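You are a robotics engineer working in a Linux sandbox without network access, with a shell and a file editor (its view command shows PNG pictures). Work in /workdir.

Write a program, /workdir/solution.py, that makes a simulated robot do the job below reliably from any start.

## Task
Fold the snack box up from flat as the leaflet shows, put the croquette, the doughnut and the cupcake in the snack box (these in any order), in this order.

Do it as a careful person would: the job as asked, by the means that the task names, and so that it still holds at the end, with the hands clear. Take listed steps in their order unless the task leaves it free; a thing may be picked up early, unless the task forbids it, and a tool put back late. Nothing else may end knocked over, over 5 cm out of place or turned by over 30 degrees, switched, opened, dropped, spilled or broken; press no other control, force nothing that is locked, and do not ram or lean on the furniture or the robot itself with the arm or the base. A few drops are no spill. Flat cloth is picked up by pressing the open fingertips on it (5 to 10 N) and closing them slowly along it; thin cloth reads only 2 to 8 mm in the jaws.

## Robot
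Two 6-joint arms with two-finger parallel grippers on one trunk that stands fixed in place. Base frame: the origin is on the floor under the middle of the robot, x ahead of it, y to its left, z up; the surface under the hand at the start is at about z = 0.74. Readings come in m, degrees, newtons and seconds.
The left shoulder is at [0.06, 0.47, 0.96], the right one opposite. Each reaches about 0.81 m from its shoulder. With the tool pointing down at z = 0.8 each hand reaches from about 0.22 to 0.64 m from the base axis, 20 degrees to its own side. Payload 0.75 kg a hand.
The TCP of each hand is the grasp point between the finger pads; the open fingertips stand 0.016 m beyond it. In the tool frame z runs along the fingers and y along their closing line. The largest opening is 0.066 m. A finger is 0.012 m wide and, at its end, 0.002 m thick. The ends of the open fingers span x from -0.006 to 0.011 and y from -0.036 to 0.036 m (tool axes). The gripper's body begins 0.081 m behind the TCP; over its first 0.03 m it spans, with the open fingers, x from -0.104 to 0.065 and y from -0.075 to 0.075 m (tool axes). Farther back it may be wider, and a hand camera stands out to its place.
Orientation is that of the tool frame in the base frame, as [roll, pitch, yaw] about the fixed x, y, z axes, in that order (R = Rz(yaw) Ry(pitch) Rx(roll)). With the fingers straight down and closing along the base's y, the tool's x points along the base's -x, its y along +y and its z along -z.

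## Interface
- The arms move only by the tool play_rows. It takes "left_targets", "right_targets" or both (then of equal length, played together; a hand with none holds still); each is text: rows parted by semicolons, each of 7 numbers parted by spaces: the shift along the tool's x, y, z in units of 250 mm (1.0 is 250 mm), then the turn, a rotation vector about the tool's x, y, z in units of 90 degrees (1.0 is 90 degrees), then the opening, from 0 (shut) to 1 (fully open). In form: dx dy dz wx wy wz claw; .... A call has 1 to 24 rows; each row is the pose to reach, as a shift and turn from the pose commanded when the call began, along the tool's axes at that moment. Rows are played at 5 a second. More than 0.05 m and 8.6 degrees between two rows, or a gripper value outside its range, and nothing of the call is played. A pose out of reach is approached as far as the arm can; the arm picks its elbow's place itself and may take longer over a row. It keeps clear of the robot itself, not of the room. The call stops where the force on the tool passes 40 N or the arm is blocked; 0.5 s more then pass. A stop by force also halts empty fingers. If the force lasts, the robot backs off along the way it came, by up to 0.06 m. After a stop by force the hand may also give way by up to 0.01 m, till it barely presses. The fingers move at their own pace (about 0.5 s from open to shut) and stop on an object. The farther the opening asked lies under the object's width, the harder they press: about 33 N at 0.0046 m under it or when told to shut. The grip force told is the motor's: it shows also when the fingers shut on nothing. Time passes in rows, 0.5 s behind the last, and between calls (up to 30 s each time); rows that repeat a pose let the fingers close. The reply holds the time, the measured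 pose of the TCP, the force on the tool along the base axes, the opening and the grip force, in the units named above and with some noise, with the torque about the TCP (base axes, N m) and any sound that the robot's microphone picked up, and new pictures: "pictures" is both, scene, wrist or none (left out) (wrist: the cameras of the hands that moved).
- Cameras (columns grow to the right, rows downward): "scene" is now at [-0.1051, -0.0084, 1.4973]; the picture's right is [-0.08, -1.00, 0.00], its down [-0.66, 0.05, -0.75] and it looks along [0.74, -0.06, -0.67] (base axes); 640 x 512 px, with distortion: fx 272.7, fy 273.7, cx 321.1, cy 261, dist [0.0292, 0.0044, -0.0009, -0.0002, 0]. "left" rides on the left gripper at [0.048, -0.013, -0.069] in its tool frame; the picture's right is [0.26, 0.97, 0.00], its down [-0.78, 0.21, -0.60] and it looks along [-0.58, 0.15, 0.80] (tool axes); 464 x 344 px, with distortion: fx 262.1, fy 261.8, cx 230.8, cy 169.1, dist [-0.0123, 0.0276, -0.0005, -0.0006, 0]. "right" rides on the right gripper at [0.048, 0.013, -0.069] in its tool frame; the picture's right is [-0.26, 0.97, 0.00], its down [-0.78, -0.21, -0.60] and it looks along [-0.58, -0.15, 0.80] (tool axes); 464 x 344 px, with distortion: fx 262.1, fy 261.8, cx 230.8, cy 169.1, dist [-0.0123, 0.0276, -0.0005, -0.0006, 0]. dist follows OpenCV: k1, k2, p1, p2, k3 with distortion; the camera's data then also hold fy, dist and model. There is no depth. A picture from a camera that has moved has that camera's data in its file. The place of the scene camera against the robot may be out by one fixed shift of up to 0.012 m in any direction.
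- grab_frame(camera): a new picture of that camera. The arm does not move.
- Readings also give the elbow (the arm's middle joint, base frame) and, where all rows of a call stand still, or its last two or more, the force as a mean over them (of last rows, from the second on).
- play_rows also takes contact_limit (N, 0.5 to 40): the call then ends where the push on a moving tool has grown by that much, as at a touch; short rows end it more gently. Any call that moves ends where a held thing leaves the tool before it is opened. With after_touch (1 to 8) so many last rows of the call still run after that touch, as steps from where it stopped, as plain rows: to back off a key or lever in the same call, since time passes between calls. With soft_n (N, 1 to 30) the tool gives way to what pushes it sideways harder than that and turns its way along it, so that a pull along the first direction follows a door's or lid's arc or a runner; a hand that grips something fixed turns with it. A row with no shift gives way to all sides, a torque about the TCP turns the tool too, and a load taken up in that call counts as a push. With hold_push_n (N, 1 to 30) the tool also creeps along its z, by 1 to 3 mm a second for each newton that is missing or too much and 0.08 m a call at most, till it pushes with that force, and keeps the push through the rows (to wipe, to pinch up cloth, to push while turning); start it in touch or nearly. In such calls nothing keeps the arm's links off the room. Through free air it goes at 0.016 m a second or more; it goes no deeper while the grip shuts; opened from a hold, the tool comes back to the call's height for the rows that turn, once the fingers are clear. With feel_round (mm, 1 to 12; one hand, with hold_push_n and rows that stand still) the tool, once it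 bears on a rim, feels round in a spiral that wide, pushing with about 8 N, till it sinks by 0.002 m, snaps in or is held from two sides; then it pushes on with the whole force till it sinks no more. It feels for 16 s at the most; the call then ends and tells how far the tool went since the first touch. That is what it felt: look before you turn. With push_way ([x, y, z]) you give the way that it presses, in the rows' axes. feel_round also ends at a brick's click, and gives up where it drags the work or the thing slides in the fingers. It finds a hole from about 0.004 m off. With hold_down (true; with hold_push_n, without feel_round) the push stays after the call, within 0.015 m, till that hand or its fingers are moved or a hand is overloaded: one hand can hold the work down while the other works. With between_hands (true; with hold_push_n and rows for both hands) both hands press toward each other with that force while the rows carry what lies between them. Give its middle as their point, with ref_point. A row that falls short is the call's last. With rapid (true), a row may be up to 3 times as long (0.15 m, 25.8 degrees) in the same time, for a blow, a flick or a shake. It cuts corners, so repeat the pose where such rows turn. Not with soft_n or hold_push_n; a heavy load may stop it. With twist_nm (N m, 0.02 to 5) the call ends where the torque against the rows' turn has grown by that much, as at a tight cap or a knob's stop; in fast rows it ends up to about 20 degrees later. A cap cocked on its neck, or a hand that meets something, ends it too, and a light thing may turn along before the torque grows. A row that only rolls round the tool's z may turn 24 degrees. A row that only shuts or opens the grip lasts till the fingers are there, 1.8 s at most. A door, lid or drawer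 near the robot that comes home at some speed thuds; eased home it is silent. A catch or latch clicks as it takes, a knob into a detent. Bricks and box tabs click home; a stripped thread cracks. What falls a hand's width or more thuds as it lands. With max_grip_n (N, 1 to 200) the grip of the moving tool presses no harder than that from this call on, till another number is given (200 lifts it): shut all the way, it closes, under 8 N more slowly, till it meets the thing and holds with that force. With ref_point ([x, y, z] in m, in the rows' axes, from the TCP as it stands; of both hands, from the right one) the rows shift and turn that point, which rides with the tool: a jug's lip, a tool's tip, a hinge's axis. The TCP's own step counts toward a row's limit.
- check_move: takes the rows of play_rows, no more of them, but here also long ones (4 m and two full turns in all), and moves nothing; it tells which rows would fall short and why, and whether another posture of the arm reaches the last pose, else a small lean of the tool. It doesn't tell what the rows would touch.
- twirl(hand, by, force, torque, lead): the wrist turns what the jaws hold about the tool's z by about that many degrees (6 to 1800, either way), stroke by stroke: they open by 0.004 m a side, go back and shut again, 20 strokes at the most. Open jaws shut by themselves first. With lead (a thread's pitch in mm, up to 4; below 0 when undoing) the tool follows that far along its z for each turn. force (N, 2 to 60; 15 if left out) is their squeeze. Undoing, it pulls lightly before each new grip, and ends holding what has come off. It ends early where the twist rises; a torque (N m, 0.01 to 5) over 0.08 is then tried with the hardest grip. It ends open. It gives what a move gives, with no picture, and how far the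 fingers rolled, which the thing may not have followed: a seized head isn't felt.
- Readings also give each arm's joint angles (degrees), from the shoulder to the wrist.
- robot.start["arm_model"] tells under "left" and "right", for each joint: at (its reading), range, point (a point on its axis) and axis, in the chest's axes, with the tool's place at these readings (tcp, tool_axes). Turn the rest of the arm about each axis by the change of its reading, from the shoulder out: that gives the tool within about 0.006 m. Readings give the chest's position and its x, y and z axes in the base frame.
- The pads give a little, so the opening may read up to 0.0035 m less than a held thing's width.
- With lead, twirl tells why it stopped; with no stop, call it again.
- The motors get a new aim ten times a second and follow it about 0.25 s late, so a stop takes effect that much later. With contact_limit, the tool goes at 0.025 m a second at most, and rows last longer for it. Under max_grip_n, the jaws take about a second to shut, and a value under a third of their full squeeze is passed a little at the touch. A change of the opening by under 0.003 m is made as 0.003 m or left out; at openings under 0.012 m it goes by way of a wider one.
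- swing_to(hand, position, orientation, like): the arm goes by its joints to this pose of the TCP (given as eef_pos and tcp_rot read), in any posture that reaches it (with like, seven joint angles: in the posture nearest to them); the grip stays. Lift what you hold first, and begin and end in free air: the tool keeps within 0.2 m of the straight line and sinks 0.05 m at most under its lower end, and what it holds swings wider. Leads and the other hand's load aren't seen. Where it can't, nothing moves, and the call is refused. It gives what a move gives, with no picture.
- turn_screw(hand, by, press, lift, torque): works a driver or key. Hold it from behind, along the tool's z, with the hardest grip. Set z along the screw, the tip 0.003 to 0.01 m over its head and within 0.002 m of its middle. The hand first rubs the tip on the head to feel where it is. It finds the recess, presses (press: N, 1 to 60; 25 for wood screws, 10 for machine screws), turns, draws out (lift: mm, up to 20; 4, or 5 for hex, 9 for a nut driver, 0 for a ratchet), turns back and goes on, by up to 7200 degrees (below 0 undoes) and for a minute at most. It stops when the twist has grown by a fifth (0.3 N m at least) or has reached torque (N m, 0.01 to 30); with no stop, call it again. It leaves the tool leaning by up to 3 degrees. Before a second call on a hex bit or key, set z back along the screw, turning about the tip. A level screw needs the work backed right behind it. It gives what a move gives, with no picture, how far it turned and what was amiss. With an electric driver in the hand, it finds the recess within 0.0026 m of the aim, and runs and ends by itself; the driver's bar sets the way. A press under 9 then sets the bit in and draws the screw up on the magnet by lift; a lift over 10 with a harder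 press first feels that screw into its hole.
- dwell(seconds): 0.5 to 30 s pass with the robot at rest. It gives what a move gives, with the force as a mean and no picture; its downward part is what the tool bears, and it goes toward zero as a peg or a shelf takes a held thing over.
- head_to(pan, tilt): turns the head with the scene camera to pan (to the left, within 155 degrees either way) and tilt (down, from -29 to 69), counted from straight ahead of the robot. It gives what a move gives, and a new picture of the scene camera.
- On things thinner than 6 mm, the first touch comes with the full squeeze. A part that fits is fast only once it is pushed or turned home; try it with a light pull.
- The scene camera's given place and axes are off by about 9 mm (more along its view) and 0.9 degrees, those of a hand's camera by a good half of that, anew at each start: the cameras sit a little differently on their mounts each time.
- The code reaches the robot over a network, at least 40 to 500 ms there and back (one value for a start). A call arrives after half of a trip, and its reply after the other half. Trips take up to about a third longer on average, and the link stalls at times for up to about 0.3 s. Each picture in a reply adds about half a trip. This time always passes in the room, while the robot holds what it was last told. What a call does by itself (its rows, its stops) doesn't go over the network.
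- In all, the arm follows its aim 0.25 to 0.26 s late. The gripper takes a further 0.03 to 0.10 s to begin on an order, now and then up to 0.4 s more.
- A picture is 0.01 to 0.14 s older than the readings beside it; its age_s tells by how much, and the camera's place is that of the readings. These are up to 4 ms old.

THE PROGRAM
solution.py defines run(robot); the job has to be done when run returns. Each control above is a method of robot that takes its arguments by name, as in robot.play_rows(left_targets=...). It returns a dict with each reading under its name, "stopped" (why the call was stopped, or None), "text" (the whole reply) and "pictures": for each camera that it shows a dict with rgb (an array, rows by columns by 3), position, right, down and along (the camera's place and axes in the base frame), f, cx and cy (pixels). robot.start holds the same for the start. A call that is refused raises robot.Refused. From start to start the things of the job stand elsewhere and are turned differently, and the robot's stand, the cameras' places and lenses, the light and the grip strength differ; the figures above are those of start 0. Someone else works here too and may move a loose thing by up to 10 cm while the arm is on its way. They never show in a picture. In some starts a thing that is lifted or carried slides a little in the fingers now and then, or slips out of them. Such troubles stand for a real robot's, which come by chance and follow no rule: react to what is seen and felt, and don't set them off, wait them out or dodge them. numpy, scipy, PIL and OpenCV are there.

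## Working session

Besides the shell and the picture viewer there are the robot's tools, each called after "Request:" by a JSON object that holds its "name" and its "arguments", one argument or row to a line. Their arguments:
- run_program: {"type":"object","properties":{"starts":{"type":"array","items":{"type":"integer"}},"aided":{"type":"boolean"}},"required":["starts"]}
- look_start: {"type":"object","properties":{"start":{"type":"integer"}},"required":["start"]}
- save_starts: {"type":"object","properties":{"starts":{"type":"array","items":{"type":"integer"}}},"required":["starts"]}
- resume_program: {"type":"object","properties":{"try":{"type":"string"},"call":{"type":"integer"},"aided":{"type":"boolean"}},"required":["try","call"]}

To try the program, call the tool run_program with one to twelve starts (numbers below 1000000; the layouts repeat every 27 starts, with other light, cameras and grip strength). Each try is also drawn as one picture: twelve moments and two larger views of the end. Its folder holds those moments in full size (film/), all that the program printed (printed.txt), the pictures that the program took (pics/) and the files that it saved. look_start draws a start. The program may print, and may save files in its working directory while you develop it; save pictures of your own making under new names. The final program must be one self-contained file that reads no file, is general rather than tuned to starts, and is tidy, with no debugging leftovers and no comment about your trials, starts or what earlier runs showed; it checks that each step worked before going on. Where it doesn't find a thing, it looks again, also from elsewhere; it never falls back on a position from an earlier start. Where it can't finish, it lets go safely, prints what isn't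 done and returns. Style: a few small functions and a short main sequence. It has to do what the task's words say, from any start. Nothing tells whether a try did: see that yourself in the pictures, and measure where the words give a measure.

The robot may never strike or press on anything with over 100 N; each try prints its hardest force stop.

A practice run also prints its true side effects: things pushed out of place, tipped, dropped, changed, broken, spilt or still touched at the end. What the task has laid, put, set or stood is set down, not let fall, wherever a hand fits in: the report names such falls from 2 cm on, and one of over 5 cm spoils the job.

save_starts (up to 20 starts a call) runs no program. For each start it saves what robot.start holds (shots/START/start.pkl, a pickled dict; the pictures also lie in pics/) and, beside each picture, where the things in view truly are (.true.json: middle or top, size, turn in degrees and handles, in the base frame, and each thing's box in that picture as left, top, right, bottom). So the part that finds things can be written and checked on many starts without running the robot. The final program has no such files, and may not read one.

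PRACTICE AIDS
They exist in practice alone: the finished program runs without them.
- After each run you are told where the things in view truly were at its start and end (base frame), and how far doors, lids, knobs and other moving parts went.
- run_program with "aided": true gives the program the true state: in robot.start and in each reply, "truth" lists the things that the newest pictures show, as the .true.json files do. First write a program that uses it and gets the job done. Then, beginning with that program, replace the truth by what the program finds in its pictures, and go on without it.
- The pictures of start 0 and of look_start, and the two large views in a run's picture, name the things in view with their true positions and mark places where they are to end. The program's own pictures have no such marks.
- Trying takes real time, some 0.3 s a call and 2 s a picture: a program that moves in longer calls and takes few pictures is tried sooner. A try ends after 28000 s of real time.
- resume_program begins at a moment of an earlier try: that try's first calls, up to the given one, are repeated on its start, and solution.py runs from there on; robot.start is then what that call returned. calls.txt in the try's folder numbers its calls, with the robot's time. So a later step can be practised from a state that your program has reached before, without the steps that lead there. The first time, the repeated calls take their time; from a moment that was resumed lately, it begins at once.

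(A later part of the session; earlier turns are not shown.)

```bash
cd /workdir && cat dev.py prim.py
```

```text
import numpy as np, pickle, json, re
from scipy.spatial.transform import Rotation as Rot
np.set_printoptions(precision=3,suppress=True,linewidth=200)
HANDS=('left','right')
def unit(v):
    v=np.array(v,float); return v/np.linalg.norm(v)
def rv(axis,deg): return Rot.from_rotvec(unit(axis)*np.radians(deg)).as_matrix()
def Rz(d): return rv([0,0,1],d)
def frame(z,y=None,x=None):
    z=unit(z)
    if y is None: y=np.cross(z,x)
    y=unit(np.array(y,float)-z*np.dot(y,z))
    return np.column_stack([np.cross(y,z),y,z])
def aim(az,el,roll=0):
    """fingers point to azimuth az, el below the horizon; roll 0: jaws level, camera underneath/behind"""
    return Rz(az)@rv([0,1,0],el-90)@np.diag([-1.,1,-1])@Rz(roll)
def pose(r,h):
    return np.array(r[h+'_eef_pos']), Rot.from_euler('xyz',r[h+'_tcp_rot'],degrees=True).as_matrix()
class Kin:
    def __init__(s,m):
        s.i=[0,1,3,4,5,6]
        s.at=np.array(m['at'])[s.i]; s.pt=np.array(m['point'])[s.i]+[0,0,.96]; s.ax=np.array(m['axis'])[s.i]
        s.rng=np.array(m['range'])[s.i]; s.tcp=np.array(m['tcp'])+[0,0,.96]; s.R=Rot.from_matrix(np.array(m['tool_axes']).T).as_matrix()
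    def fk(s,q,jac=False):
        R=np.eye(3); t=np.zeros(3); P=[];A=[]
        for k in range(6):
            p=R@s.pt[k]+t; a=R@s.ax[k]; P.append(p);A.append(a)
            Q=rv(a,q[k]-s.at[k]); R=Q@R; t=Q@(t-p)+p
        p=R@s.tcp+t
        if jac:
            P=np.array(P);A=np.array(A)
            return p,R@s.R,np.vstack([np.cross(A,p-P).T,A.T]),P
        return p,R@s.R
    def ik(s,p,R,q):
        q=np.array(q,float)
        for _ in range(60):
            p1,R1,J,_=s.fk(q,True)
            e=np.r_[p-p1,Rot.from_matrix(R@R1.T).as_rotvec()]
            if np.abs(e).max()<1e-4: break
            d=np.degrees(J.T@np.linalg.solve(J@J.T+1e-4*np.eye(6),e))
            q=np.clip(q+d*min(1,20/np.abs(d).max()),s.rng[:,0],s.rng[:,1])
        return q,np.linalg.norm(e[:3]),np.degrees(np.linalg.norm(e[3:]))
SHORT={'front wall':'F','back wall':'B','left front ear':'lfe','left back ear':'lbe','right front ear':'rfe','right back ear':'rbe','left outer wall':'lo','left wall top':'lt','left inner wall':'li','right outer wall':'ro','right wall top':'rt','right inner wall':'ri'}
class Bot:
    def __init__(s,robot):
        s.r=robot; s.last=robot.start; s.T={}
        s.cmd={h:pose(robot.start,h) for h in HANDS}; s.g={h:(1 if robot.start[h+'_opening']>.06 else robot.start[h+'_opening']/.066) for h in HANDS}
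        s.K={h:Kin(robot.start['arm_model'][h] if 'arm_model' in robot.start else pickle.load(open('/workdir/shots/14/start.pkl','rb'))['arm_model'][h]) for h in HANDS}
        s.log=open('log.txt','w'); s.n=0; s.lax=False; s.rec=[]; s.npic=0; s.both=True; s.take(robot.start,0)
        if robot.start['time']>0:
            import glob
            for f in sorted(glob.glob('/workdir/runs/*/rec.pkl'))[::-1]:
                try: m=[x for x in pickle.load(open(f,'rb')) if abs(x[1]['time']-robot.start['time'])<.05 and np.allclose(x[1]['left_eef_pos'],robot.start['left_eef_pos'],atol=.001)]
                except Exception: continue
                if m: s.cmd=dict(m[0][0]); s.p('cmd from',f); break
    def p(s,*a): print(*a,file=s.log,flush=True)
    def take(s,r,n=1):
        s.n+=n; s.last={**s.last,**r}
        for t in r.get('truth',[]): s.T[t['name']]=t
        return r
    def box(s):
        b=s.T['snack box']; return np.array(b['centre']),b['yaw']
    def state(s):
        now={t['name']:t for t in s.last.get('truth',[])}
        b=now.get('snack box')
        return (f"box{b['centre']} y{b['yaw']:.0f} t{b['tilt']} " if b else '')+' '.join(f"{v}{now['snack box '+k]['now']:.0f}" for k,v in SHORT.items() if 'snack box '+k in now and abs(now['snack box '+k]['now'])>.5)
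    def meas(s,h): return pose(s.last,h)
    def report(s,hs,tag=''):
        r=s.last
        s.p(f"#{s.n} {tag}",*[f"{h[0]}:{(np.array(r[h+'_eef_pos'])*1000).round().astype(int)} e{((s.meas(h)[0]-s.cmd[h][0])*1000).round().astype(int)} F{np.array(r[h+'_force']).round().astype(int)} o{r[h+'_opening']*1000:.0f}" for h in hs],'|',s.state(),(r['stopped'] or '').replace('the force on the tool changed by as much as was asked; the commanded pose now lies on the row\'s line, as far along as the tool got','touch'),*[f'{k}={r[k]}' for k in r if 'sound' in k or 'heard' in k])
    def call(s,name,**k):
        r=s.take(getattr(s.r,name)(**k))
        if r['pictures']: pickle.dump(r,open(f'pic{s.n:03d}.pkl','wb'))
        return r
    def play(s,paths,step=.03,turn=8,tag='',**k):
        """paths: hand -> list of (p,R,g) waypoints (same count)"""
        hs=list(paths); rows={h:[] for h in hs}; cur={h:(*s.cmd[h],s.g[h]) for h in hs}
        for i in range(len(paths[hs[0]])):
            nxt={}
            for h in hs:
                p,R,g=paths[h][i]
                nxt[h]=(cur[h][0] if p is None else np.array(p,float),cur[h][1] if R is None else R,cur[h][2] if g is None else g)
            W={h:Rot.from_matrix(cur[h][1].T@nxt[h][1]).as_rotvec() for h in hs}
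            n=int(max(max(np.linalg.norm(nxt[h][0]-cur[h][0])/step,np.degrees(np.linalg.norm(W[h]))/turn) for h in hs))+1
            for j in range(1,n+1):
                for h in hs:
                    rows[h].append((cur[h][0]+(nxt[h][0]-cur[h][0])*j/n,cur[h][1]@Rot.from_rotvec(W[h]*j/n).as_matrix(),cur[h][2]+(nxt[h][2]-cur[h][2])*j/n))
            cur=nxt
        N=len(rows[hs[0]]); pics=k.pop('pictures',None)
        for a in range(0,N,20):
            arg={}
            for h in hs:
                p0,R0=s.cmd[h]
                arg[h+'_targets']=';'.join(' '.join('%.5f'%v for v in [*(R0.T@(p-p0)/.25),*(Rot.from_matrix(R0.T@R).as_rotvec()/(np.pi/2)),g]) for p,R,g in rows[h][a:a+20])
            if pics and a+20>=N: arg['pictures']=pics
            off={h:s.meas(h)[0]-s.cmd[h][0] for h in hs}
            r=s.call('play_rows',**arg,**k)
            for h in hs:
                p,R,g=rows[h][a:a+20][-1]; before=s.cmd[h]; s.cmd[h]=(p,R); s.g[h]=g
                if r['stopped']:
                    m=re.search(r'in row (\d+)',r['stopped'])
                    if m and "row's line" in r['stopped']:
                        i=int(m.group(1))-1; seq=[before]+[x[:2] for x in rows[h][a:a+20]]
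                        (p0,R0),(p1,R1)=seq[i],seq[i+1]; d=p1-p0
                        t=np.clip((s.meas(h)[0]-p0)@d/max(d@d,1e-9),-2,1)
                        s.cmd[h]=(p0+t*d,R0@Rot.from_rotvec(Rot.from_matrix(R0.T@R1).as_rotvec()*max(t,0)).as_matrix())
                    else: s.cmd[h]=s.meas(h)
            s.rec.append(({h:s.cmd[h] for h in HANDS},{a:v for a,v in r.items() if a not in('pictures','text')},tag,hs)); pickle.dump(s.rec,open('rec.pkl','wb'))
            extra=[l for l in r['text'].split('\n') if not l.startswith(('time','left_','right_','chest','head','left joints','right joints','stopped in','stops so far'))]
            s.report(HANDS if s.both else hs,tag)
            if extra: s.p('     ',extra)
            if 'out of reach' in r['text'] and not s.lax: raise SystemExit('out of reach')
            if r['stopped'] and 'held thing left' in r['stopped'] and not s.lax:
                i=a+int(re.search(r'in row (\d+)',r['stopped']).group(1))
                return s.play({h:rows[h][min(i,N-1):] for h in hs},step=step*1.5,turn=turn,tag=tag,**k)
            if r['stopped']: break
        return r
    def go(s,h,p=None,R=None,g=None,**k): return s.play({h:[(p,R,g)]},**k)
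    def by(s,h,d,**k): return s.go(h,s.cmd[h][0]+np.array(d),**k)
    def pic(s,*cams):
        for c in cams: r=s.call('grab_frame',camera=c)
        return r
def tip(R,side=0,g=0): return R@np.array([0.002,side*(g*0.033+0.001),0.016])
def low(R): return 1 if R[2,1]<0 else -1
def boxframe(b,near=None):
    c,yaw=b.box()
    if near is not None: yaw=near+(yaw-near+90)%180-90
    B=Rz(yaw); c=np.array([c[0],c[1],.74])
    return (lambda x,y,z: c+B@np.array([x,y,z])/1000),B,yaw
def hold(b,h,n=12,rows=8):
    b.by(h,[0,0,-.045],contact_limit=5,tag='touch')
    b.play({h:[(None,None,None)]*rows},hold_push_n=n,hold_down=True,push_way=list(b.cmd[h][1].T@[0,0,-1]),tag='hold')
def servo(b,h,p,R=None,n=2,tol=.0015,**k):
    b.go(h,p,R,**k)
    for _ in range(n):
        e=np.array(p)-b.meas(h)[0]
        if np.linalg.norm(e)<tol: break
        b.by(h,e)
SH={'left':np.array([.06,.47,.96]),'right':np.array([.06,-.47,.96])}
R0=np.array([[0,0,1.],[0,1,0],[-1,0,0]])
def joints(h,p,R):
    """analytic IK, wrist bent down; degrees as the robot reads them; also the spare reach"""
    w=np.array(p)-.2*R[:,2]-SH[h]; a=np.arctan2(w[1],w[0]); r=np.hypot(w[0],w[1]); d=np.linalg.norm(w)
    L1,L2=.3059,.3; dd=min(d,L1+L2-1e-6); e=np.arctan2(w[2],r)
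    up=e+np.arccos((L1**2+dd**2-L2**2)/(2*L1*dd)); fo=e-np.arccos((L2**2+dd**2-L1**2)/(2*L2*dd))
    M=(Rz(np.degrees(a))@rv([0,1,0],-np.degrees(fo))).T@R@R0.T
    q6=np.degrees(np.arccos(np.clip(M[0,0],-1,1))); q5=np.degrees(np.arctan2(M[1,0],-M[2,0])); q7=np.degrees(np.arctan2(M[0,1],M[0,2]))
    q2=78.75-np.degrees(up); s=1 if h=='right' else -1
    return np.array([s*np.degrees(a),q2,90-q2-np.degrees(fo),s*q5,q6,s*q7]),L1+L2-d
def J(h,p,R):
    q,m=joints(h,p,R); return f"{q.round().astype(int)} spare{m*1000:.0f}"

def comp(b,h):
    J=b.K[h].fk(np.array(b.last[h+'_joint angles'])[b.K[h].i],True)[2][:3]
    return J@np.diag(1/np.array([50,265,227,78,200,10.]))@J.T

def C_at(b,h,p,R):
    J=b.K[h].fk(joints(h,p,R)[0],True)[2][:3]
    return J@np.diag(1/np.array([50,265,227,78,200,10.]))@J.T
UP=np.array([0,0,1.])
from dev import *
X,Y=np.array([1.,0,0]),np.array([0,1.,0])
OTHER={'left':'right','right':'left'}; SIDE={'left':1,'right':-1}
def down(bulge,*tilts):
    """fingers down, camera mount toward bulge; each (direction,deg) swings the fingertips that way"""
    R=frame(-UP,x=-np.array(bulge))
    for d,a in tilts: R=rv(np.cross(-UP,d),a)@R
    return R
def ftip(R,g=0,out=None):
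    s=0 if out is None else np.sign(R[:,1]@out)
    return R@[0.002,s*g*.033,.016]
def box(b):
    """centre on the table, u (to the left along the box), v (away from the robot)"""
    c,yaw=b.box(); yaw=(yaw+180)%180
    u=Rz(yaw)@X; return np.array([c[0],c[1],.74]),u,np.cross(u,UP)
def two(b,h,path,**k):
    return b.play({h:path,OTHER[h]:[(None,None,None)]*len(path)},**k)
def F(b,h): return np.array(b.last[h+'_force'])
def touch(b,h,d=.04): return b.by(h,-UP*d,contact_limit=5,tag='touch')
def press(b,h,n,side=np.zeros(3)):
    for _ in range(3):
        e=-n*UP+side+F(b,h)
        if np.linalg.norm(e)<3.5: break
        two(b,h,[(b.cmd[h][0]+.8*comp(b,h)@e,None,None)]*2,tag='press',step=.008)
def relax(b,h,d=np.zeros(3)):
    p=b.meas(h)[0]; b.play({h:[(p,None,None),(p+d,None,None)]},tag='relax')
def hook(b,h,n,N,L,rise,out):
    """fingertip on the table outside an edge; returns the tip pose at the edge"""
    e=np.cross(UP,n); p0=b.meas(h)[0]
    two(b,h,[(p0+n*.016+comp(b,h)@(3*n-2*UP),None,None)],step=.008,tag='slide')
    p0=None
    for i in range(30):
        f=F(b,h); p=b.meas(h)[0]; C=comp(b,h)
        if p0 is None and -f@n>N-3: p0=p
        dz=0 if p0 is None else p[2]-p0[2]
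        th=np.arcsin(np.clip(dz/L,0,.95)); a=n*np.cos(th)-UP*np.sin(th); t=n*np.sin(th)+UP*np.cos(th)
        print(f"dz{dz*1e3:.1f} N{-f@a:.0f} Fz{f[2]:.1f} Fe{f@e:.0f} H{F(b,OTHER[h]).round()} {b.state()}",file=out,flush=True)
        if i>8 and p0 is None: raise SystemExit('no edge')
        if dz>rise or (p0 is not None and -f@a<N*.3): break
        d=.7*C@(np.clip(N+f@a,-4,6)*a+.4*(f@e)*e)
        d+=t*(.005 if p0 is not None else 0)+(.5*(f[2]-5)*C@UP if p0 is None else 0)
        two(b,h,[(b.cmd[h][0]+d,None,None)]*2,tag='up')
    return p0 if p0 is not None else b.meas(h)[0]
def servo2(b,h,p,n=3,tol=.0015,**k):
    for _ in range(n):
        e=p-b.meas(h)[0]
        if np.linalg.norm(e)<tol: break
        two(b,h,[(b.cmd[h][0]+e,None,None)]*2,tag='servo',**k)

def ang(b,name): return b.T['snack box '+name]['now']
def hook2(b,h,n,N,L,rise,name,H=22,share=.6,up=.005):
    """both fingertips have just touched down"""
    o=OTHER[h]; e=np.cross(UP,n); s=''; h0=b.meas(o)[0]; CH=comp(b,o)
    def step(d,P): return b.play({h:[(b.cmd[h][0]+d,None,None)]*2,o:[(h0+CH@(-H*UP-P*n),None,None)]*2},step=.008,tag='hook')
    step(np.zeros(3),0)
    step(n*.016+comp(b,h)@(3*n-2*UP),3)
    for i in range(5):
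        f=F(b,h)
        if -f@n>N-3 and abs(f@e)<3: break
        step(.8*comp(b,h)@(np.clip(N+f@n,-4,9)*n+(f@e)*e+(f[2]-5)*UP),share*N)
    else: return b.meas(h)[0],False,'no edge'
    p0=b.meas(h)[0]; ok=False
    for i in range(20):
        f=F(b,h); p=b.meas(h)[0]; dz=p[2]-p0[2]
        th=np.arcsin(np.clip(dz/L,0,.95)); a=n*np.cos(th)-UP*np.sin(th); t=n*np.sin(th)+UP*np.cos(th)
        s+=f" [{dz*1e3:.1f} {L*1e3*np.sin(np.radians(ang(b,name)))-dz*1e3:+.1f} N{-f@a:.0f} e{f@e:.0f} z{f[2]:.0f}]"
        if -f@a<N*.3 or f[2]<-12: break
        if dz>rise: ok=True; break
        step(.7*comp(b,h)@(np.clip(N+f@a,-4,6)*a+.6*(f@e)*e)+t*up,share*N)
    return p0,ok,s+f" holder{((b.meas(o)[0]-h0)*1e3).round()}{F(b,o).round()}"

def hinge(b,c,d):
    """truth angle of the panel whose pivot lies nearest to c+d"""
    best=min((t for t in b.last.get('truth',[]) if 'pivot' in t),key=lambda t:np.linalg.norm(np.array(t['pivot'])-c-d),default=None)
    return best['now'] if best and np.linalg.norm(np.array(best['pivot'])-c-d)<.04 else np.nan
def opening(b,h): return b.last[h+'_opening']/.066
def torque(b,h): return np.array(b.last[h+'_wrist_torque'])
```

```bash
cd /workdir && cat st.py solution.py
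```

```text
from prim import *
def cs(d): return np.cos(np.radians(d)),np.sin(np.radians(d))
def sync(b,h): b.cmd[h]=(b.meas(h)[0],b.cmd[h][1])
def seat(b,h,p,R,g):
    b.play({h:[(p+UP*.07,R,g),(p+UP*.014,R,g)]}); servo(b,h,p+UP*.014); touch(b,h)
def push(b,h,H): return dict(hold_push_n=H,push_way=list(b.cmd[h][1].T@-UP))
def unload(b,h): b.cmd[h]=(b.meas(h)[0]-comp(b,h)@F(b,h),b.cmd[h][1])
def drag(b,h,to):
    c,u,v=box(b); R=down(-u); seat(b,h,c-ftip(R),R,0); b.play({h:[(None,None,None)]*4},hold_push_n=8)
    b.play({h:[(b.cmd[h][0]+(np.array(to)-c)*[1,1,0],None,None)]},hold_push_n=8,step=.015)
    unload(b,h); b.go(h,b.meas(h)[0]+UP*.08,step=.015); sync(b,h); b.pic('scene')
def wall(b,h,s,out,G=17,H=21,top=145):
    g=lambda: opening(b,h)
    def rep(tag):
        p,R=b.meas(h); t=np.degrees(np.arcsin(R[:,2]@n)); c1=box(b)[0]; i=p+ftip(R,g(),n)
        print(f"{tag}[t{t:.0f} a{hinge(b,c1,o*.066):.0f} in{(i-c1)@o*1e3:.0f},{(i-c1)[2]*1e3:.0f} o{g()*66:.0f} g{b.last[h+'_grip_force']:.0f} n{F(b,h)@n:.0f} z{F(b,h)[2]:.0f} b{(c1-c)@n*1e3:.0f}]",end=' ',file=out,flush=True)
    for k in range(6):
        c,u,v=box(b); o=s*v; n=-o; e=np.cross(UP,n); a=hinge(b,c,o*.066); Rt=lambda t: down(-u,(n,t)); Hh=c+o*.0664+UP*.0015
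        print(f'\n{s} rest {a:.1f}',end=' ',file=out)
        if a>16.5: break
        if k==5 or c[0]<.3: return
        flat=a<5; t=-4; R=Rt(t); kw=lambda: push(b,h,H if flat else 16)
        seat(b,h,c+o*(.0664+.0484*cs(a)[0]+.005-.066)-ftip(R,1,n),R,1); b.play({h:[(None,None,None)]*6},**kw())
        p0=b.meas(h)[0]
        for i in range(8):
            P=comp(b,h)@(3*n); P[2]=0
            b.play({h:[(b.cmd[h][0]+P,None,None)]*3},step=.005,**kw())
            if (b.meas(h)[0]-p0)@n>.003: break
        rep(f'dr{i}')
        A=b.cmd[h][0]+ftip(R,1,n); T0=torque(b,h)@e; tq=[T0]
        while t<14 and tq[-1]<T0+.35:
            t+=1; R=Rt(t); b.play({h:[(A-ftip(R,1,n),R,1)]*2},**kw()); tq.append(torque(b,h)@e)
        rep('lv'+','.join('%.0f'%(q*10) for q in tq)); t0=t
        A=A+n*.002
        b.play({h:[(A-ftip(R,.9,n),None,.72)]*3},max_grip_n=G if flat else 12,**kw()); rep('sq')
        for dt in ([9,17,25] if flat else [10,20,30]):
            if g()<.76: break
            R=Rt(t0-dt); b.play({h:[(A+n*dt*.0003*flat-ftip(R,g(),n),R,.72)]*2},turn=1.5,step=.008,max_grip_n=(G if flat else 12)-(dt-8)*.28,**kw()); rep('')
        unload(b,h); b.call('dwell',seconds=3)
        p,R=b.meas(h); I=p+ftip(R,g(),n)
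        b.play({h:[(p,R,None),(I+UP*.004-ftip(R,1,n),R,1),(I+UP*.07-ftip(Rt(0),1,n),Rt(0),1)]},step=.01); sync(b,h)
    def at(th,r,g): return (Hh+(o*cs(th)[0]+UP*cs(th)[1])*r,down(-u,(n,90-th)),g)
    edge=lambda th: Hh+(o*cs(th)[0]+UP*cs(th)[1])*.0484
    R=Rt(0); seat(b,h,edge(a)*[1,1,0]+UP*.74+o*(.005-.066)-ftip(R,1,n),R,1); b.play({h:[(None,None,None)]*4},**push(b,h,7)); rep('seat')
    z=edge(a)[2]-.743; p0=b.cmd[h][0]; path=[]
    for th in np.linspace(a,90,12):
        d=z*cs(th)[0]/cs(th)[1]
        path.append((p0+edge(th)-edge(a)+o*(.028-d/2),R,max(d/.066,0) if th<90 else 0))
    for i in range(0,12,3):
        b.play({h:[x for x in path[i:i+3] for _ in range(2)]},max_grip_n=200,step=.01,**push(b,h,7)); rep('')
    b.play({h:[(None,None,0)]*3},max_grip_n=200); unload(b,h); rep('pinch')
    overfold(b,h,s,top); rep('rest')
def overfold(b,h,s,top):
    c,u,v=box(b); o=s*v; n=-o
    def at(th,r,g): return (Hh+(o*cs(th)[0]+UP*cs(th)[1])*r,down(-u,(n,90-th)),g)
    Hh=b.meas(h)[0]*[1,1,0]+UP*.7415; r=b.meas(h)[0][2]-.7415; Hh=Hh+comp(b,h)@(-6*UP)
    b.play({h:[at(y,r,0) for y in np.linspace(90,top,10)[1:]]},step=.01,turn=7); b.call('dwell',seconds=6); b.report([h],'over')
    b.play({h:[at(y,r,0) for y in np.linspace(top,90,10)[1:]]},step=.01,turn=7)
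    p,R=b.meas(h); b.play({h:[(p,None,.4),(p+UP*.07,None,.4)]},step=.015); b.report([h],'rest')
def flatten(b,h,out):
    c,u,v=box(b); o=-v; R=down(v,(u,35)); H=c+o*.0664-u*.03+UP*.0015
    T=lambda th,r=.036: tipto(H+(o*cs(th)[0]+UP*cs(th)[1])*r+o*.005*cs(th)[1],R)
    p=T(45,.045)[0]; b.play({h:[(p+UP*.07,R,0)]}); servo(b,h,p+UP*.04); servo(b,h,p,step=.015)
    follow(b,h,[T(a) for a in (70,95,120,140,158)],b.cmd[h][0]-b.meas(h)[0],out)
    b.play({h:[(None,None,None)]*8},**push(b,h,12)); st(b,out,'flat',h); unload(b,h)
    b.play({h:[T(a) for a in (150,125,100,75)]+[(T(75)[0]+UP*.06,R,0)]},step=.012); st(b,out,'rest',h)
def pick(h,poses_of):
    def margin(f):
        Q=np.array([joints(h,p,R)[0] for p,R,g in poses_of(f)]); return 175-np.abs(np.unwrap(Q[:,5],period=360)).max()
    return max((1,-1),key=margin)

def st(b,out,tag,*hs): print(tag,' '.join(f"{h[0]}F{F(b,h).round().astype(int)}o{opening(b,h)*66:.0f}" for h in hs),re.sub(r' \w+-?1\b(?<![0-9]1)','',b.state().replace('box','')),*[l for l in b.last['text'].split('\n') if 'sound' in l or 'heard' in l],file=out,flush=True)
def grab(b,h,out,lean=35,x=.02):
    c,u,v=box(b); k=SIDE[h]; a=hinge(b,c,k*v*.066); R=down(-k*u,(-k*u,lean),(-k*v,90-a)); p=c+k*u*x+k*v*(.0664+.032*cs(a)[0])+UP*.034
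    b.play({h:[(p-R[:,2]*.06+UP*.06,R,.55),(p-R[:,2]*.06,R,.55)]}); servo(b,h,p-R[:,2]*.06); servo(b,h,p,step=.015)
    b.play({h:[(None,None,0)]*4},max_grip_n=200); st(b,out,'grab',h)
def carry(b,h,out,to,yaw):
    c,u,v=box(b); Q=Rz(yaw-np.degrees(np.arctan2(v[1],v[0]))); p,R=b.meas(h); to=np.array([*to,.74]); q=to+Q@(p-c)
    b.by(h,UP*.012); servo(b,h,q+UP*.008,Q@b.cmd[h][1],step=.02,turn=5); st(b,out,'carried',h)
def bear(b,h,out,n=10):
    b.play({h:[(None,None,None)]*8},hold_down=True,**push(b,h,n)); st(b,out,'bear',h)
def tipto(P,R,g=0,d=None): return (P-ftip(R,g,d),R,g)
def ears(b,h,out,end=138,r=.047,sides=(-1,1)):
    k=SIDE[h]
    for s in sides:
        c,u,v=box(b); Xe,Ye=k*u,s*v; Hh=c+Xe*.095+Ye*.0664+UP*.012; R=down(v,(-Xe,33))
        S=lambda be: Hh+r*(cs(be)[0]*Xe-cs(be)[1]*Ye); p=tipto(S(-48),R)[0]
        b.play({h:[(p+UP*.07,R,0)]}); servo(b,h,p+UP*.05); servo(b,h,p,step=.015); off=b.cmd[h][0]-b.meas(h)[0]
        B=np.linspace(-48,end,16)
        for i in range(1,16,5):
            b.play({h:[tipto(S(be)+off,R) for be in B[i:i+5]]},step=.008); st(b,out,f'ear{s} {B[i+4]:.0f} e{((b.meas(h)[0]+ftip(R)-S(B[i+4]))*1e3).round()}',h,OTHER[h])
        b.call('dwell',seconds=5)
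        b.play({h:[tipto(S(be)+off,R) for be in np.linspace(end,60,7)]+[tipto(S(60)+off+UP*.06+Xe*.03,R)]},step=.012); st(b,out,'rest',h,OTHER[h])

def raise_end(b,h,out,tail=.2):
    o=OTHER[h]; k=SIDE[h]; c,u,v=box(b); Xe=k*u; A=c+Xe*.0982; piv=c-Xe*tail; lift=np.degrees(.068/(.2+tail)); off=np.zeros(3)
    sync(b,o); p0,R0=b.cmd[o]
    def held(t): Q=rv(np.cross(Xe,UP),t); return (piv+Q@(p0-piv),Q@R0,0)
    def T(x,z,lean=48,w=66): p,R,g=tipto(A+Xe*x/1e3+UP*z/1e3,down(v,(-Xe,lean)),w/66,Xe); return (p+off,R,g)
    b.play({h:[T(135,100)],o:[held(lift)]},turn=4); servo(b,o,held(lift)[0]); st(b,out,'tilted',h,o)
    servo(b,h,T(125,60)[0],step=.015); servo(b,h,T(78,20)[0],step=.01); off=b.cmd[h][0]-b.meas(h)[0]; st(b,out,'low',h,o)
    b.play({h:[T(75,30)],o:[held(0)]},step=.005,turn=2); st(b,out,'down',h,o); bear(b,o,out)
    off0=off; off=np.zeros(3); c,u,v=box(b); Xe=k*u; A=c+Xe*.0982
    follow(b,h,[T(r*cs(a)[0],r*cs(a)[1],48-(a-35)*.2) for r,a in ((74,32),(68,45),(62,60),(60,75),(60,88),(60,98))],off0,out)
    b.call('dwell',seconds=2)
    b.play({h:[T(60*cs(a)[0],60*cs(a)[1],37) for a in (75,45)]+[T(125,90,37)]},step=.012); st(b,out,'rest',h,o)
def follow(b,h,path,off,out,cap=.014):
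    for p,R,g in path:
        b.play({h:[(p+off,R,g)]*2},step=.006,turn=4); e=p-b.meas(h)[0]; off=off+.6*e; off*=min(1,cap/np.linalg.norm(off))
        st(b,out,f'e{(e*1e3).round()}',h)
    return off
def roll_end(b,h,out):
    o=OTHER[h]; k=SIDE[h]; c,u,v=box(b); Xe=k*u; A=c+Xe*.0982
    def T(x,z,lean,w=0): return tipto(A+Xe*x/1e3+UP*z/1e3,down(v,(-Xe,lean)),w/66,-Xe)
    A=A-UP*.006; b.play({h:[T(90,60,35,50)]}); servo(b,h,T(72,52,35,50)[0]); off=b.cmd[h][0]-b.meas(h)[0]
    follow(b,h,[T(*q) for q in [(45,58,35,50),(15,76,35,50),(-10,82,35,50),(-26,76,35,50),(-38,63,35,52),(-42,52,30,56),(-41,42,25,54),(-38,33,15,46),(-27,22,5,31),(-18,19,0,20),(-5,18,0,0)]],off,out)
    b.call('dwell',seconds=2); st(b,out,'dw',h,o); sync(b,h)
    b.play({h:[(None,None,.4),(b.cmd[h][0]+UP*.07,None,.4)]},step=.012); st(b,out,'rest',h,o)

def letgo(b,h):
    p,R=b.meas(h); sync(b,h); b.play({h:[(None,None,.5),(p-R[:,2]*.04+UP*.05,None,.5)]},step=.015)
def upright(b,h,out,to=92):
    c,u,v=box(b); o=SIDE[h]*v; a=hinge(b,c,o*.066); H=c+o*.0664+UP*.0015; Q=rv(np.cross(o,UP),to-a); sync(b,h); p,R=b.cmd[h]
    b.go(h,H+Q@(p-H),Q@R,turn=4); bear(b,h,out)
import sys; sys.path.insert(0,'/workdir')
from st import *
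def run(robot):
    b=Bot(robot); out=open('out.txt','w'); b.g={'left':.4,'right':0}; h='left'
    b.pic('scene'); grab(b,h,out); carry(b,h,out,(.385,.10),0); b.pic('scene'); upright(b,h,out,88)
    flatten(b,'right',out); ears(b,'right',out,end=138); b.pic('scene'); upright(b,h,out,91); raise_end(b,'right',out); roll_end(b,'right',out); b.pic('scene','right')
```

```bash
cd /workdir && cat vis.py tools_v.py
```

```text
import numpy as np, cv2
from scipy.spatial.transform import Rotation as Rot
X,Y,UP=np.eye(3)
TABLE=.74; W,L,HALF=.0664,.0982,.0015
def unit(v): v=np.asarray(v,float); return v/np.linalg.norm(v,axis=-1,keepdims=True)
def turn(axis,deg): return Rot.from_rotvec(unit(axis)*np.radians(deg)).as_matrix()
def cs(d): return np.cos(np.radians(d)),np.sin(np.radians(d))
def mirror(*half): return np.array([*half,*[(r,-t) for r,t in half[::-1]]])/1e3
BASE,WALL,OUTER,STRIP,INNER=mirror((-98.2,66.4),(98.2,66.4)),mirror((0,94.5),(48.8,94.5)),mirror((0,68.3),(48,68.3)),mirror((0,65),(7,65)),mirror((0,65),(46.5,62.5))
EAR=np.array([(3.3,0),(3.3,57),(6,60),(30,60),(43.5,37),(46.5,0)])/1e3
SIDES=(1,-1)
FLAT={**{(n,s):0. for n in ('wall','outer','strip','inner') for s in SIDES},**{('ear',s,k):0. for s in SIDES for k in SIDES}}
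def panels(a):
    """name -> (origin, axis away from the crease, second axis, outline), in the box's frame"""
    out={('base',):(UP*HALF,Y,X,BASE)}
    for s in SIDES:
        c,n=cs(a['wall',s]); o=X*s*W+UP*HALF; d=X*s*c+UP*n; inward=-X*s*n+UP*c
        out['wall',s]=(o,d,Y,WALL)
        for k in SIDES:
            c,n=cs(a['ear',s,k]); out['ear',s,k]=(o+Y*k*.095,d,Y*k*c+inward*n,EAR)
        o,total=Y*s*L+UP*HALF,0
        for name,shape in (('outer',OUTER),('strip',STRIP),('inner',INNER)):
            total+=a[name,s]; c,n=cs(total); d=Y*s*c+UP*n
            out[name,s]=(o,d,X,shape); o=o+d*shape[1,0]
    return out
def outline_samples(step=.006):
    """name -> points along each panel's outline, with outward directions"""
    out={}
    for name,(_,_,_,shape) in panels(FLAT).items():
        rows=[]
        for p,q in zip(shape,np.roll(shape,-1,0)):
            n=int(np.linalg.norm(q-p)/step); t=unit(q-p); m=np.array([t[1],-t[0]]); m*=np.sign(m@(p-shape.mean(0)))
            rows+=[[*(p+(q-p)*(i+.5)/n),*m] for i in range(n)]
        out[name]=np.array(rows)
    return out
SAMPLES=outline_samples()
OWNER=[n for n,s in SAMPLES.items() for _ in s]
def edges(a):
    P,M,N=[],[],[]
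    for name,(o,d,e,_) in panels(a).items():
        s=SAMPLES[name]; B=np.array([d,e]); P.append(o+s[:,:2]@B); M.append(s[:,2:]@B); N.append(np.tile(np.cross(d,e),(len(s),1)))
    return np.vstack(P),np.vstack(M),np.vstack(N)
def first_hit(a,eye,P):
    """how far along each ray from the eye (1 = at its point) the box is first met"""
    best=np.full(len(P),np.inf); D=P-eye
    for o,d,e,shape in panels(a).values():
        n=np.cross(d,e); t=((o-eye)@n)/(D@n+1e-12); q=(eye+D*t[:,None]-o)@np.array([d,e]).T
        side=np.roll(shape,-1,0)-shape; c=side[:,0]*(q[:,1:]-shape[:,1])-side[:,1]*(q[:,:1]-shape[:,0])
        best=np.where(((c>0).all(1)|(c<0).all(1))&(t>0),np.minimum(best,t),best)
    return best
def pixels(pic,Q):
    z=np.maximum(Q[...,2],1e-3); x,y=Q[...,0]/z,Q[...,1]/z; r=np.minimum(x*x+y*y,3); k1,k2,p1,p2,k3=pic['dist']; s=1+r*(k1+r*(k2+r*k3))
    return np.stack([pic['f']*(x*s+2*p1*x*y+p2*(r+2*x*x))+pic['cx'],pic['fy']*(y*s+p1*(r+2*y*y)+2*p2*x*y)+pic['cy']],-1)
def camera(pic):
    return np.array(pic['position'],float),Rot.from_matrix(np.column_stack([pic['right'],pic['down'],pic['along']])).as_matrix()
def sample(img,uv,outside=0):
    flat=np.clip(uv,-99,9999).reshape(len(uv),-1,2).astype('f4')
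    return cv2.remap(img,flat,None,cv2.INTER_LINEAR,borderValue=outside).reshape(uv.shape[:-1])
def logs(pic): return np.log(cv2.GaussianBlur(pic['rgb'].astype('f4'),(0,0),.8)+10)
def gauss_newton(residual,x,mean,sigma,scale,rounds=3):
    for _ in range(rounds):
        r=residual(x); J=np.array([(residual(x+np.eye(len(x))[i]*sigma[i]*1e-3)-r)*1e3 for i in range(len(x))]).T
        w=1/(1+(r/scale)**2)/max(scale,2)**2; H=J.T@(J*w[:,None])+np.eye(len(x))
        x=x-sigma*np.linalg.solve(H,J.T@(w*r)+(x-mean)/sigma)
    return x,sigma*np.sqrt(np.diag(np.linalg.inv(H)))
def peak(score,offsets):
    i=np.clip(score.argmax(1),1,score.shape[1]-2); k=np.arange(len(i)); a,b,c=score[k,i-1],score[k,i],score[k,i+1]
    return offsets[i]+np.clip((a-c)/(2*np.minimum(a-2*b+c,-1e-6)),-1,1),b
def normals(project,P,T):
    uv=project(P); return uv,unit(project(P+T*1e-4)-uv)[:,::-1]*[1,-1]
def slope(img,uv,n,gap=1.): return sample(img,uv-n*gap,np.nan)-sample(img,uv+n*gap,np.nan)
def search(img,uv,n,reach,signed):
    """the strongest step across each point: where it lies and how strong it is"""
    offsets=np.arange(-reach,reach+1.); step=np.nan_to_num(slope(img,uv[:,None]+offsets[:,None]*n[:,None],n[:,None],1.5))
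    at,strength=peak((step if signed else np.abs(step))*(1-.3*(offsets/reach)**2),offsets)
    return uv+at[:,None]*n,strength
FINGER_EDGES=np.array([[(9.1,33,16),(-1.1,33,16)],[(9.1,33.1,16),(15.3,47.4,-16)],[(-1.1,33,16),(-17.9,37.1,-34)]])/1e3
def calibrate(pic,p,R):
    """the camera's true place and axes in the tool frame, from the edges of the open fingers"""
    eye,C=camera(pic); eye,C=R.T@(eye-p),R.T@C; grey=logs(pic).mean(2)
    ends=np.vstack([FINGER_EDGES,FINGER_EDGES*[1,-1,1]]); f=np.linspace(.12,.88,12)[:,None,None]
    P=(ends[:,0]*(1-f)+ends[:,1]*f).reshape(-1,3); T=np.tile(ends[:,1]-ends[:,0],(12,1))*30
    axes=lambda x: C@Rot.from_rotvec(x[3:]).as_matrix()
    shown=lambda x,P: pixels(pic,(P-eye-x[:3])@axes(x))
    n=normals(lambda P: shown(np.zeros(6),P),P,T)[1]; grid=np.stack(np.meshgrid(*[np.arange(-.015,.0151,.001)]*3),-1).reshape(-1,3)
    steps=np.nan_to_num(slope(cv2.GaussianBlur(grey,(0,0),1.2),pixels(pic,(P-eye-grid[:,None])@C),n,1.5))
    x=np.r_[grid[np.minimum(np.abs(steps),.15).sum(1).argmax()],0,0,0]
    for reach in (6,4,3):
        uv,n=normals(lambda P: shown(x,P),P,T); found,strength=search(grey,uv,n,reach,False)
        x,_=gauss_newton(lambda x: ((shown(x,P)-found)*n).sum(1)*(strength>.06),x,0,np.array([.005]*3+[.006]*3),reach/4)
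    return eye+x[:3],axes(x)
def finger_mask(pic,mount,opening):
    mask=np.zeros(pic['rgb'].shape[:2],'u1'); g=opening*500
    for s in SIDES:
        P=np.array([(x,s*(g+y),z) for z,xs,ys in ((16,(-1,9),(0,2)),(-40,(-20,21),(0,27)),(-62,(-28,24),(0,38))) for x in xs for y in ys])/1e3
        cv2.fillConvexPoly(mask,cv2.convexHull(pixels(pic,(P-mount[0])@mount[1]).astype('i4')),1)
    return cv2.dilate(mask,np.ones((11,11))).astype('f4')
class View:
    """a hand camera's picture of the box. x: the box's x, y and yaw, the hand's true height and turn against its readings, then the free creases"""
    def __init__(s,pic,p,R,mount,opening,blobs=()):
        s.pic,s.p,s.R,s.mount,s.blobs=pic,p,R,mount,blobs
        log=logs(pic); s.kraft=log[...,0]-log[...,2]; s.grey=log.mean(2); s.fingers=finger_mask(pic,mount,opening)
    def eye(s,x):
        B=turn(UP,x[2]); R=Rot.from_rotvec(np.radians(x[4:7])).as_matrix()@s.R
        return B.T@(s.p+UP*x[3]+R@s.mount[0]-[x[0],x[1],TABLE]),B.T@R@s.mount[1]
    def project(s,x,P):
        eye,C=s.eye(x); return pixels(s.pic,(P-eye)@C)
    def visible(s,x,a):
        """edge points in sight: their offsets to the card's face, pixels, outward normals, and which of them border on the background"""
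        eye,C=s.eye(x); P,M,N=edges(a); out=unit(np.cross(P-eye,np.cross(M,N))); out*=np.sign((out*M).sum(1))[:,None]
        face=np.sign((out*N).sum(1))*HALF; P=P+N*face[:,None]; far=np.linalg.norm(P-eye,axis=1)
        uv=s.project(x,P); n=unit(s.project(x,P+np.cross(M,N)*1e-4)-uv)[:,::-1]*[1,-1]; n*=np.sign((n*(s.project(x,P+out*1e-4)-uv)).sum(1))[:,None]
        ok=((P-eye)@C[:,2]>.04)&(sample(s.fingers,uv,1)==0)&(first_hit(a,eye,P)>1-.007/far)
        for centre,radius in s.blobs:
            q=turn(UP,x[2]).T@(centre-[x[0],x[1],TABLE])-eye; t=np.clip((P-eye)@q/far**2,0,1)
            ok&=np.linalg.norm((P-eye)*t[:,None]-q,axis=1)>radius
        return face,uv,n,ok,ok&np.isinf(first_hit(a,eye,P+out*.004))
    def coarse(s,x,a,shift,yaw):
        face,_,n,_,rim=s.visible(x,a); P=edges(a)[0][rim]; d=np.linspace(-shift,shift,2*int(shift/.005)+1); blurred=cv2.GaussianBlur(s.kraft,(0,0),3); best=(-1,x)
        D=np.stack(np.meshgrid(d,d,[0.]),-1).reshape(-1,3)
        for t in np.linspace(-yaw,yaw,2*int(yaw/2.5)+1):
            y=x+np.eye(len(x))[2]*t; uv=s.project(y,P+(D@turn(UP,y[2]))[:,None])
            score=(np.clip(np.nan_to_num(slope(blurred,uv,n[rim],7)),0,.5)*(sample(s.fingers,uv,1)==0)).sum(1); i=score.argmax()
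            if score[i]>best[0]: y[:2]+=D[i,:2]; best=(score[i],y)
        return best[1]
    def refine(s,x,a,free,sigma,reaches=(16,10,6,4,3)):
        creases=lambda x: {**a,**dict(zip(free,x[7:]))}; mean=x.copy()
        for reach in reaches:
            face,uv,n,_,rim=s.visible(x,creases(x)); found,strength=search(s.kraft,uv,n,reach,True)
            use=rim&(strength>.14)&(sample(s.fingers,found,1)==0)
            def residual(x):
                P,_,N=edges(creases(x)); return ((s.project(x,(P+N*face[:,None])[use])-found[use])*n[use]).sum(1)
            x,spread=gauss_newton(residual,x,mean,sigma,reach/3,2)
        return x,spread,(np.abs(residual(x))<1.5).sum()/max(rim.sum(),1)
    def drawn(s,x,a):
        im=(255*(s.pic['rgb'][...,::-1]/255.)**.7).astype('u1').copy(); _,uv,n,ok,rim=s.visible(x,a); im[s.fingers>0]//=2
        for q,r in zip(uv[ok],rim[ok]): cv2.circle(im,tuple(q.round().astype(int)),1,(0,0,255) if r else (255,0,0),-1)
        return im
import cv2, numpy as np, sys
def montage(files, cols, out, crop=None, scale=1, labels=None):
    ims=[]
    for i,f in enumerate(files):
        im=cv2.imread(f) if isinstance(f,str) else f
        if crop: im=im[crop[1]:crop[3],crop[0]:crop[2]]
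        im=cv2.resize(im,None,fx=scale,fy=scale,interpolation=cv2.INTER_CUBIC if scale>=1 else cv2.INTER_AREA)
        if labels: cv2.putText(im,str(labels[i]),(3,14),0,0.5,(0,255,255),1)
        ims.append(im)
    h=max(i.shape[0] for i in ims); w=max(i.shape[1] for i in ims)
    rows=(len(ims)+cols-1)//cols
    M=np.zeros((rows*h,cols*w,3),np.uint8)
    for i,im in enumerate(ims):
        M[(i//cols)*h:(i//cols)*h+im.shape[0],(i%cols)*w:(i%cols)*w+im.shape[1]]=im
    cv2.imwrite(out,M)
def project(pic,P):
    P=np.asarray(P,float)-np.array(pic['position']); z=P@np.array(pic['along'])
    x=P@np.array(pic['right'])/z; y=P@np.array(pic['down'])/z
    k1,k2,p1,p2,k3=pic['dist']; r=x*x+y*y; s=1+r*(k1+r*(k2+r*k3))
    u=pic['f']*(x*s+2*p1*x*y+p2*(r+2*x*x))+pic['cx']; v=pic['fy']*(y*s+p1*(r+2*y*y)+2*p2*x*y)+pic['cy']
    return np.where(z>0,u,-1e3),np.where(z>0,v,-1e3)
def topview(pic,x0=.05,x1=.9,y0=-.6,y1=.6,res=.003,z=.741):
    X,Y=np.meshgrid(np.arange(x1,x0,-res),np.arange(y1,y0,-res),indexing='ij')
    u,v=project(pic,np.dstack([X,Y,np.full_like(X,z)]))
    return cv2.remap(np.ascontiguousarray(pic['rgb'][...,::-1]),u.astype('f4'),v.astype('f4'),cv2.INTER_LINEAR)
```

View /workdir/start0/pics/000_scene.png

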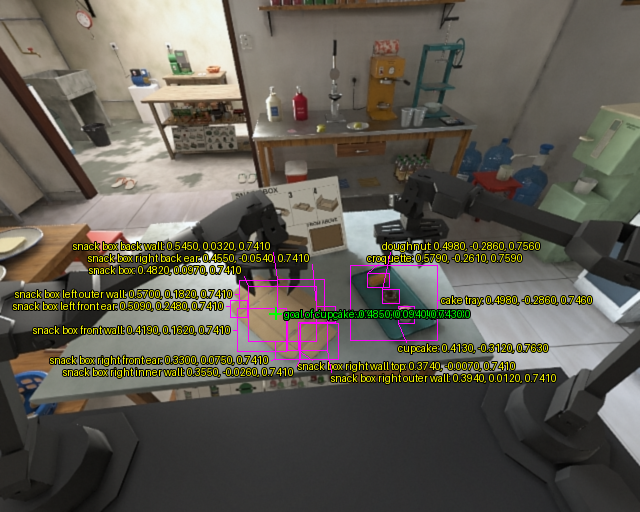

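```bash
cd /workdir && ls runs | tail -20 && ls runs/058* runs/055* && cat runs/055*/out.txt && ls v | head -100
```

```text
039_start16
040_start16
041_start16
042_start16
043_start16
044_start16
045_start16
046_start16
047_start16
048_start16
049_start16
050_start16
051_start16
052_start16
053_start16
054_start16
055_start16
056_start16
057_start16
058_start16
runs/055_start16:
calls.txt
film
film.png
log.txt
out.txt
pic001.pkl
pic040.pkl
pic041.pkl
pics
printed.txt
rec.pkl
solution.py

runs/058_start16:
calls.txt
film
film.png
log.txt
out.txt
pic001.pkl
pic014.pkl
pic050.pkl
pic087.pkl
pic088.pkl
pics
printed.txt
rec.pkl
solution.py
bear lF[-3  4 13]o2 [0.378, 0.091, 0.741] y89 t0 F92 B77 lfe83 lbe74
tilted rF[ 3  2 -1]o66 lF[ 0  0 -3]o2 [0.379, 0.095, 0.762] y89 t10 F85 B77 lfe83 lbe74 ro2
low rF[-2 -2  2]o66 lF[ 0  0 -1]o2 [0.38, 0.095, 0.763] y89 t11 F85 B77 lfe83 lbe74 ro2
down rF[-3 -1 -2]o66 lF[-5  6 10]o2 [0.38, 0.093, 0.741] y89 t0 F91 B77 lfe83 lbe74 lo10 lt8 li7
bear lF[-3  5 11]o2 [0.38, 0.093, 0.741] y89 t0 F91 B77 lfe83 lbe74 lo10 lt8 li7
e[ 1.  6. 12.] rF[-1 -4 -3]o66 [0.38, 0.093, 0.741] y89 t0 F91 B77 lfe84 lbe74 lo15 lt11 li10
e[-2.  4.  9.] rF[ 0 -2 -3]o66 [0.381, 0.093, 0.741] y89 t0 F92 B77 lfe88 lbe74 lo33 lt8 li7
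e[-3.  1. -1.] rF[-1 -4 -1]o66 [0.381, 0.093, 0.741] y89 t0 F92 B74 lfe89 lbe77 lo55 lt7 li5
e[-3. -1. -8.] rF[-2 -5  0]o66 [0.381, 0.093, 0.741] y89 t0 F92 B74 lfe89 lbe84 lo73 lt6 li5
e[-1. -2. -5.] rF[-2 -4  1]o66 [0.381, 0.093, 0.741] y89 t0 F92 B74 lfe89 lbe88 lo85 lt6 li5
e[-1.  2. -1.] rF[-4 -8  1]o66 [0.381, 0.093, 0.741] y89 t0 F92 B74 lfe90 lbe91 lo90 lt8 li5
rest rF[ 4  2 -1]o66 lF[-2  5  9]o2 [0.381, 0.093, 0.741] y89 t0 F92 B74 lfe90 lbe74 lo49
e[-0.  2.  1.] rF[-3 -3  2]o50 [0.381, 0.092, 0.741] y89 t0 F92 B74 lfe90 lbe76 lo54 lt2
e[-2.  0.  1.] rF[-3 -3  0]o50 [0.381, 0.092, 0.741] y89 t0 F92 B73 lfe90 lbe84 lo75 lt2 li2
e[-1.  2.  1.] rF[-3 -5  1]o50 [0.381, 0.092, 0.741] y89 t0 F92 B73 lfe90 lbe90 lo90 lt4 li3
e[-3.  3. -0.] rF[-3 -6  2]o50 [0.381, 0.092, 0.741] y89 t0 F92 B73 lfe90 lbe93 lo91 lt20 li13
e[-3.  1. -1.] rF[-4 -7  4]o53 [0.381, 0.092, 0.741] y89 t0 F92 B74 lfe90 lbe97 lo91 lt45 li18
e[-6.  0. -4.] rF[-3 -6  5]o55 [0.381, 0.092, 0.741] y89 t0 F92 B74 lfe90 lbe96 lo91 lt40 li41
e[-8. -2. -6.] rF[ 1 -2  6]o53 [0.381, 0.092, 0.741] y89 t0 F92 B75 lfe90 lbe95 lo90 lt35 li62
e[-8. -2. -7.] rF[ 1 -2  7]o46 [0.381, 0.092, 0.741] y89 t0 F92 B76 lfe90 lbe93 lo90 lt28 li83
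e[-11.  -1. -14.] rF[ 3 -7 15]o33 [0.381, 0.092, 0.741] y89 t0 F92 B77 lfe90 lbe89 lo89 lt24 li105
e[-12.  -1. -15.] rF[ 2 -3 16]o26 [0.381, 0.092, 0.741] y88 t0 F92 B79 lfe90 lbe89 lo89 lt30 li112
e[-12.  -2. -16.] rF[ 4 -3 17]o21 [0.381, 0.092, 0.741] y88 t0 F92 B80 lfe90 lbe89 lo89 lt35 li114
dw rF[ 2 -7 16]o10 lF[-3  4 11]o2 [0.381, 0.092, 0.741] y88 t0 F92 B82 lfe90 lbe90 lo91 lt51 li124
rest rF[ 0 -1 -2]o26 lF[-3  4 12]o2 [0.38, 0.088, 0.741] y89 t0 F92 B80 lfe90 lbe87 lo79 lt26 li76
a.png
b.png
```

```bash
cd /workdir && for r in 043 044 052 055 058; do d=runs/${r}_start16; echo $d; stat -c '%y %n' $d/solution.py $d/pic001.pkl $d/log.txt $d/film.png 2>/dev/null| cut -c12-19,36-; head -1 $d/calls.txt | cut -c1-100; tail -1 $d/calls.txt | cut -c1-100; done; cat runs/043_start16/out.txt; cat runs/043_start16/solution.py
```

```text
runs/043_start16
17:17:52 runs/043_start16/solution.py
17:20:17 runs/043_start16/log.txt
00:00:00 runs/043_start16/film.png
1 3.2 s play_rows
165 256.9 s grab_frame
runs/044_start16
17:21:53 runs/044_start16/solution.py
17:24:04 runs/044_start16/pic001.pkl
17:24:55 runs/044_start16/log.txt
00:00:00 runs/044_start16/film.png
1 3.2 s play_rows
205 332.5 s play_rows
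runs/052_start16
17:54:46 runs/052_start16/solution.py
17:54:49 runs/052_start16/pic001.pkl
17:55:27 runs/052_start16/log.txt
00:00:00 runs/052_start16/film.png
1 3.2 s play_rows
274 424.0 s grab_frame
runs/055_start16
17:59:35 runs/055_start16/solution.py
17:59:39 runs/055_start16/pic001.pkl
18:00:30 runs/055_start16/log.txt
00:00:00 runs/055_start16/film.png
1 3.2 s play_rows
275 426.5 s grab_frame
runs/058_start16
18:13:13 runs/058_start16/solution.py
18:15:29 runs/058_start16/pic001.pkl
18:17:05 runs/058_start16/log.txt
00:00:00 runs/058_start16/film.png
1 3.2 s play_rows
253 399.7 s grab_frame

1 rest 0.1 dr5[t-8 a0 in53,3 o65 g0 n-2 z23 b-0] lv-8,-5,-6,-5,-6,-6,-5,-5,-6,-6,-6,-5,-1[t3 a0 in54,4 o65 g0 n-0 z21 b2] sq[t3 a1 in54,4 o60 g16 n-8 z21 b-0] [t-6 a12 in54,4 o59 g14 n-7 z24 b-0] [t-14 a22 in54,3 o58 g12 n-6 z23 b1] [t-22 a10 in56,3 o48 g0 n-3 z22 b2] 
1 rest 9.9 dr4[t-7 a10 in52,3 o66 g0 n-3 z17 b2] lv-6,-3,-4,-3,-4,-4,-4,-4,-4,-4,-4,-4,7[t4 a10 in52,5 o66 g0 n2 z17 b6] sq[t4 a10 in56,4 o57 g10 n-6 z16 b6] [t-6 a22 in56,3 o56 g9 n-6 z19 b6] [t-16 a34 in56,3 o55 g6 n-4 z18 b6] [t-26 a37 in66,3 o48 g2 n-4 z13 b12] 
1 rest 16.1 dr4[t-8 a16 in52,4 o66 g0 n-2 z18 b2] lv-6,-3,-4,-4,-4,-4,-5,-4,-4,-4,-4,-4,6[t4 a16 in52,5 o66 g0 n2 z15 b5] sq[t4 a16 in54,4 o57 g10 n-6 z15 b5] [t-6 a29 in54,3 o55 g10 n-4 z18 b5] [t-16 a41 in55,3 o54 g9 n-3 z17 b5] [t-26 a50 in61,3 o48 g5 n-4 z16 b8] 
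1 rest 25.5 seat[t-2 a26 in50,4 o66 g0 n4 z9 b-1] [t-3 a36 in76,11 o29 g12 n2 z6 b-4] [t-3 a49 in80,19 o18 g21 n-5 z7 b-5] [t-3 a68 in76,28 o9 g16 n-6 z9 b-5] [t-3 a90 in65,31 o2 g33 n1 z11 b-5] pinch[t-3 a91 in65,31 o2 g33 n0 z10 b-5] over[t-58 a143 in45,21 o2 g33 n-1 z3 b-5] back[t-3 a94 in63,33 o2 g32 n2 z1 b-4] rest[t-1 a84 in45,95 o27 g0 n-1 z-1 b-3] 
-1 rest 0.7 dr1[t-1 a1 in52,3 o65 g0 n-10 z19 b5] lv-6,-4,-5,9[t2 a1 in52,4 o66 g0 n-4 z23 b11] sq[t2 a1 in58,3 o56 g16 n-8 z17 b11] [t-7 a11 in60,3 o54 g16 n-13 z23 b16] [t-15 a21 in60,4 o54 g14 n-11 z23 b17] [t-24 a31 in59,5 o53 g11 n-12 z22 b17] 
-1 rest 12.6 dr1[t-1 a13 in52,3 o64 g0 n-9 z16 b7] lv-5,-3,-4,10[t2 a13 in51,3 o66 g2 n-3 z22 b13] sq[t2 a13 in57,3 o55 g5 n-7 z11 b13] [t-8 a25 in57,3 o54 g10 n-7 z16 b15] [t-18 a38 in58,4 o53 g5 n-7 z17 b16] [t-28 a49 in59,6 o50 g6 n-8 z18 b16] 
-1 rest 24.1 seat[t3 a24 in47,4 o66 g2 n-3 z10 b0] [t4 a35 in77,10 o26 g7 n2 z6 b6] [t4 a49 in80,18 o16 g13 n-2 z8 b6] [t4 a66 in74,24 o8 g4 n0 z0 b7] [t1 a88 in67,25 o2 g33 n-6 z9 b-5] pinch[t0 a88 in67,25 o2 g33 n-6 z9 b-5] over[t-52 a140 in47,19 o2 g33 n0 z11 b-6] back[t1 a89 in67,25 o2 g33 n-2 z12 b-7] rest[t0 a82 in61,87 o27 g0 n0 z-2 b-7] import sys; sys.path.insert(0,'/workdir')
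from st import *
def run(robot):
    b=Bot(robot); b.both=False; out=open('out.txt','w'); h='left'
    b.play({'left':[([.3,.3,.95],down(-Y),1)],'right':[([.33,-.25,.95],down(-Y),0)]})
    b.pic('scene')
    drag(b,h,[.44,.26,0])
    wall(b,h,1,out)
    wall(b,h,-1,out)
    b.go(h,[.3,.45,.95]); b.pic('scene')
```

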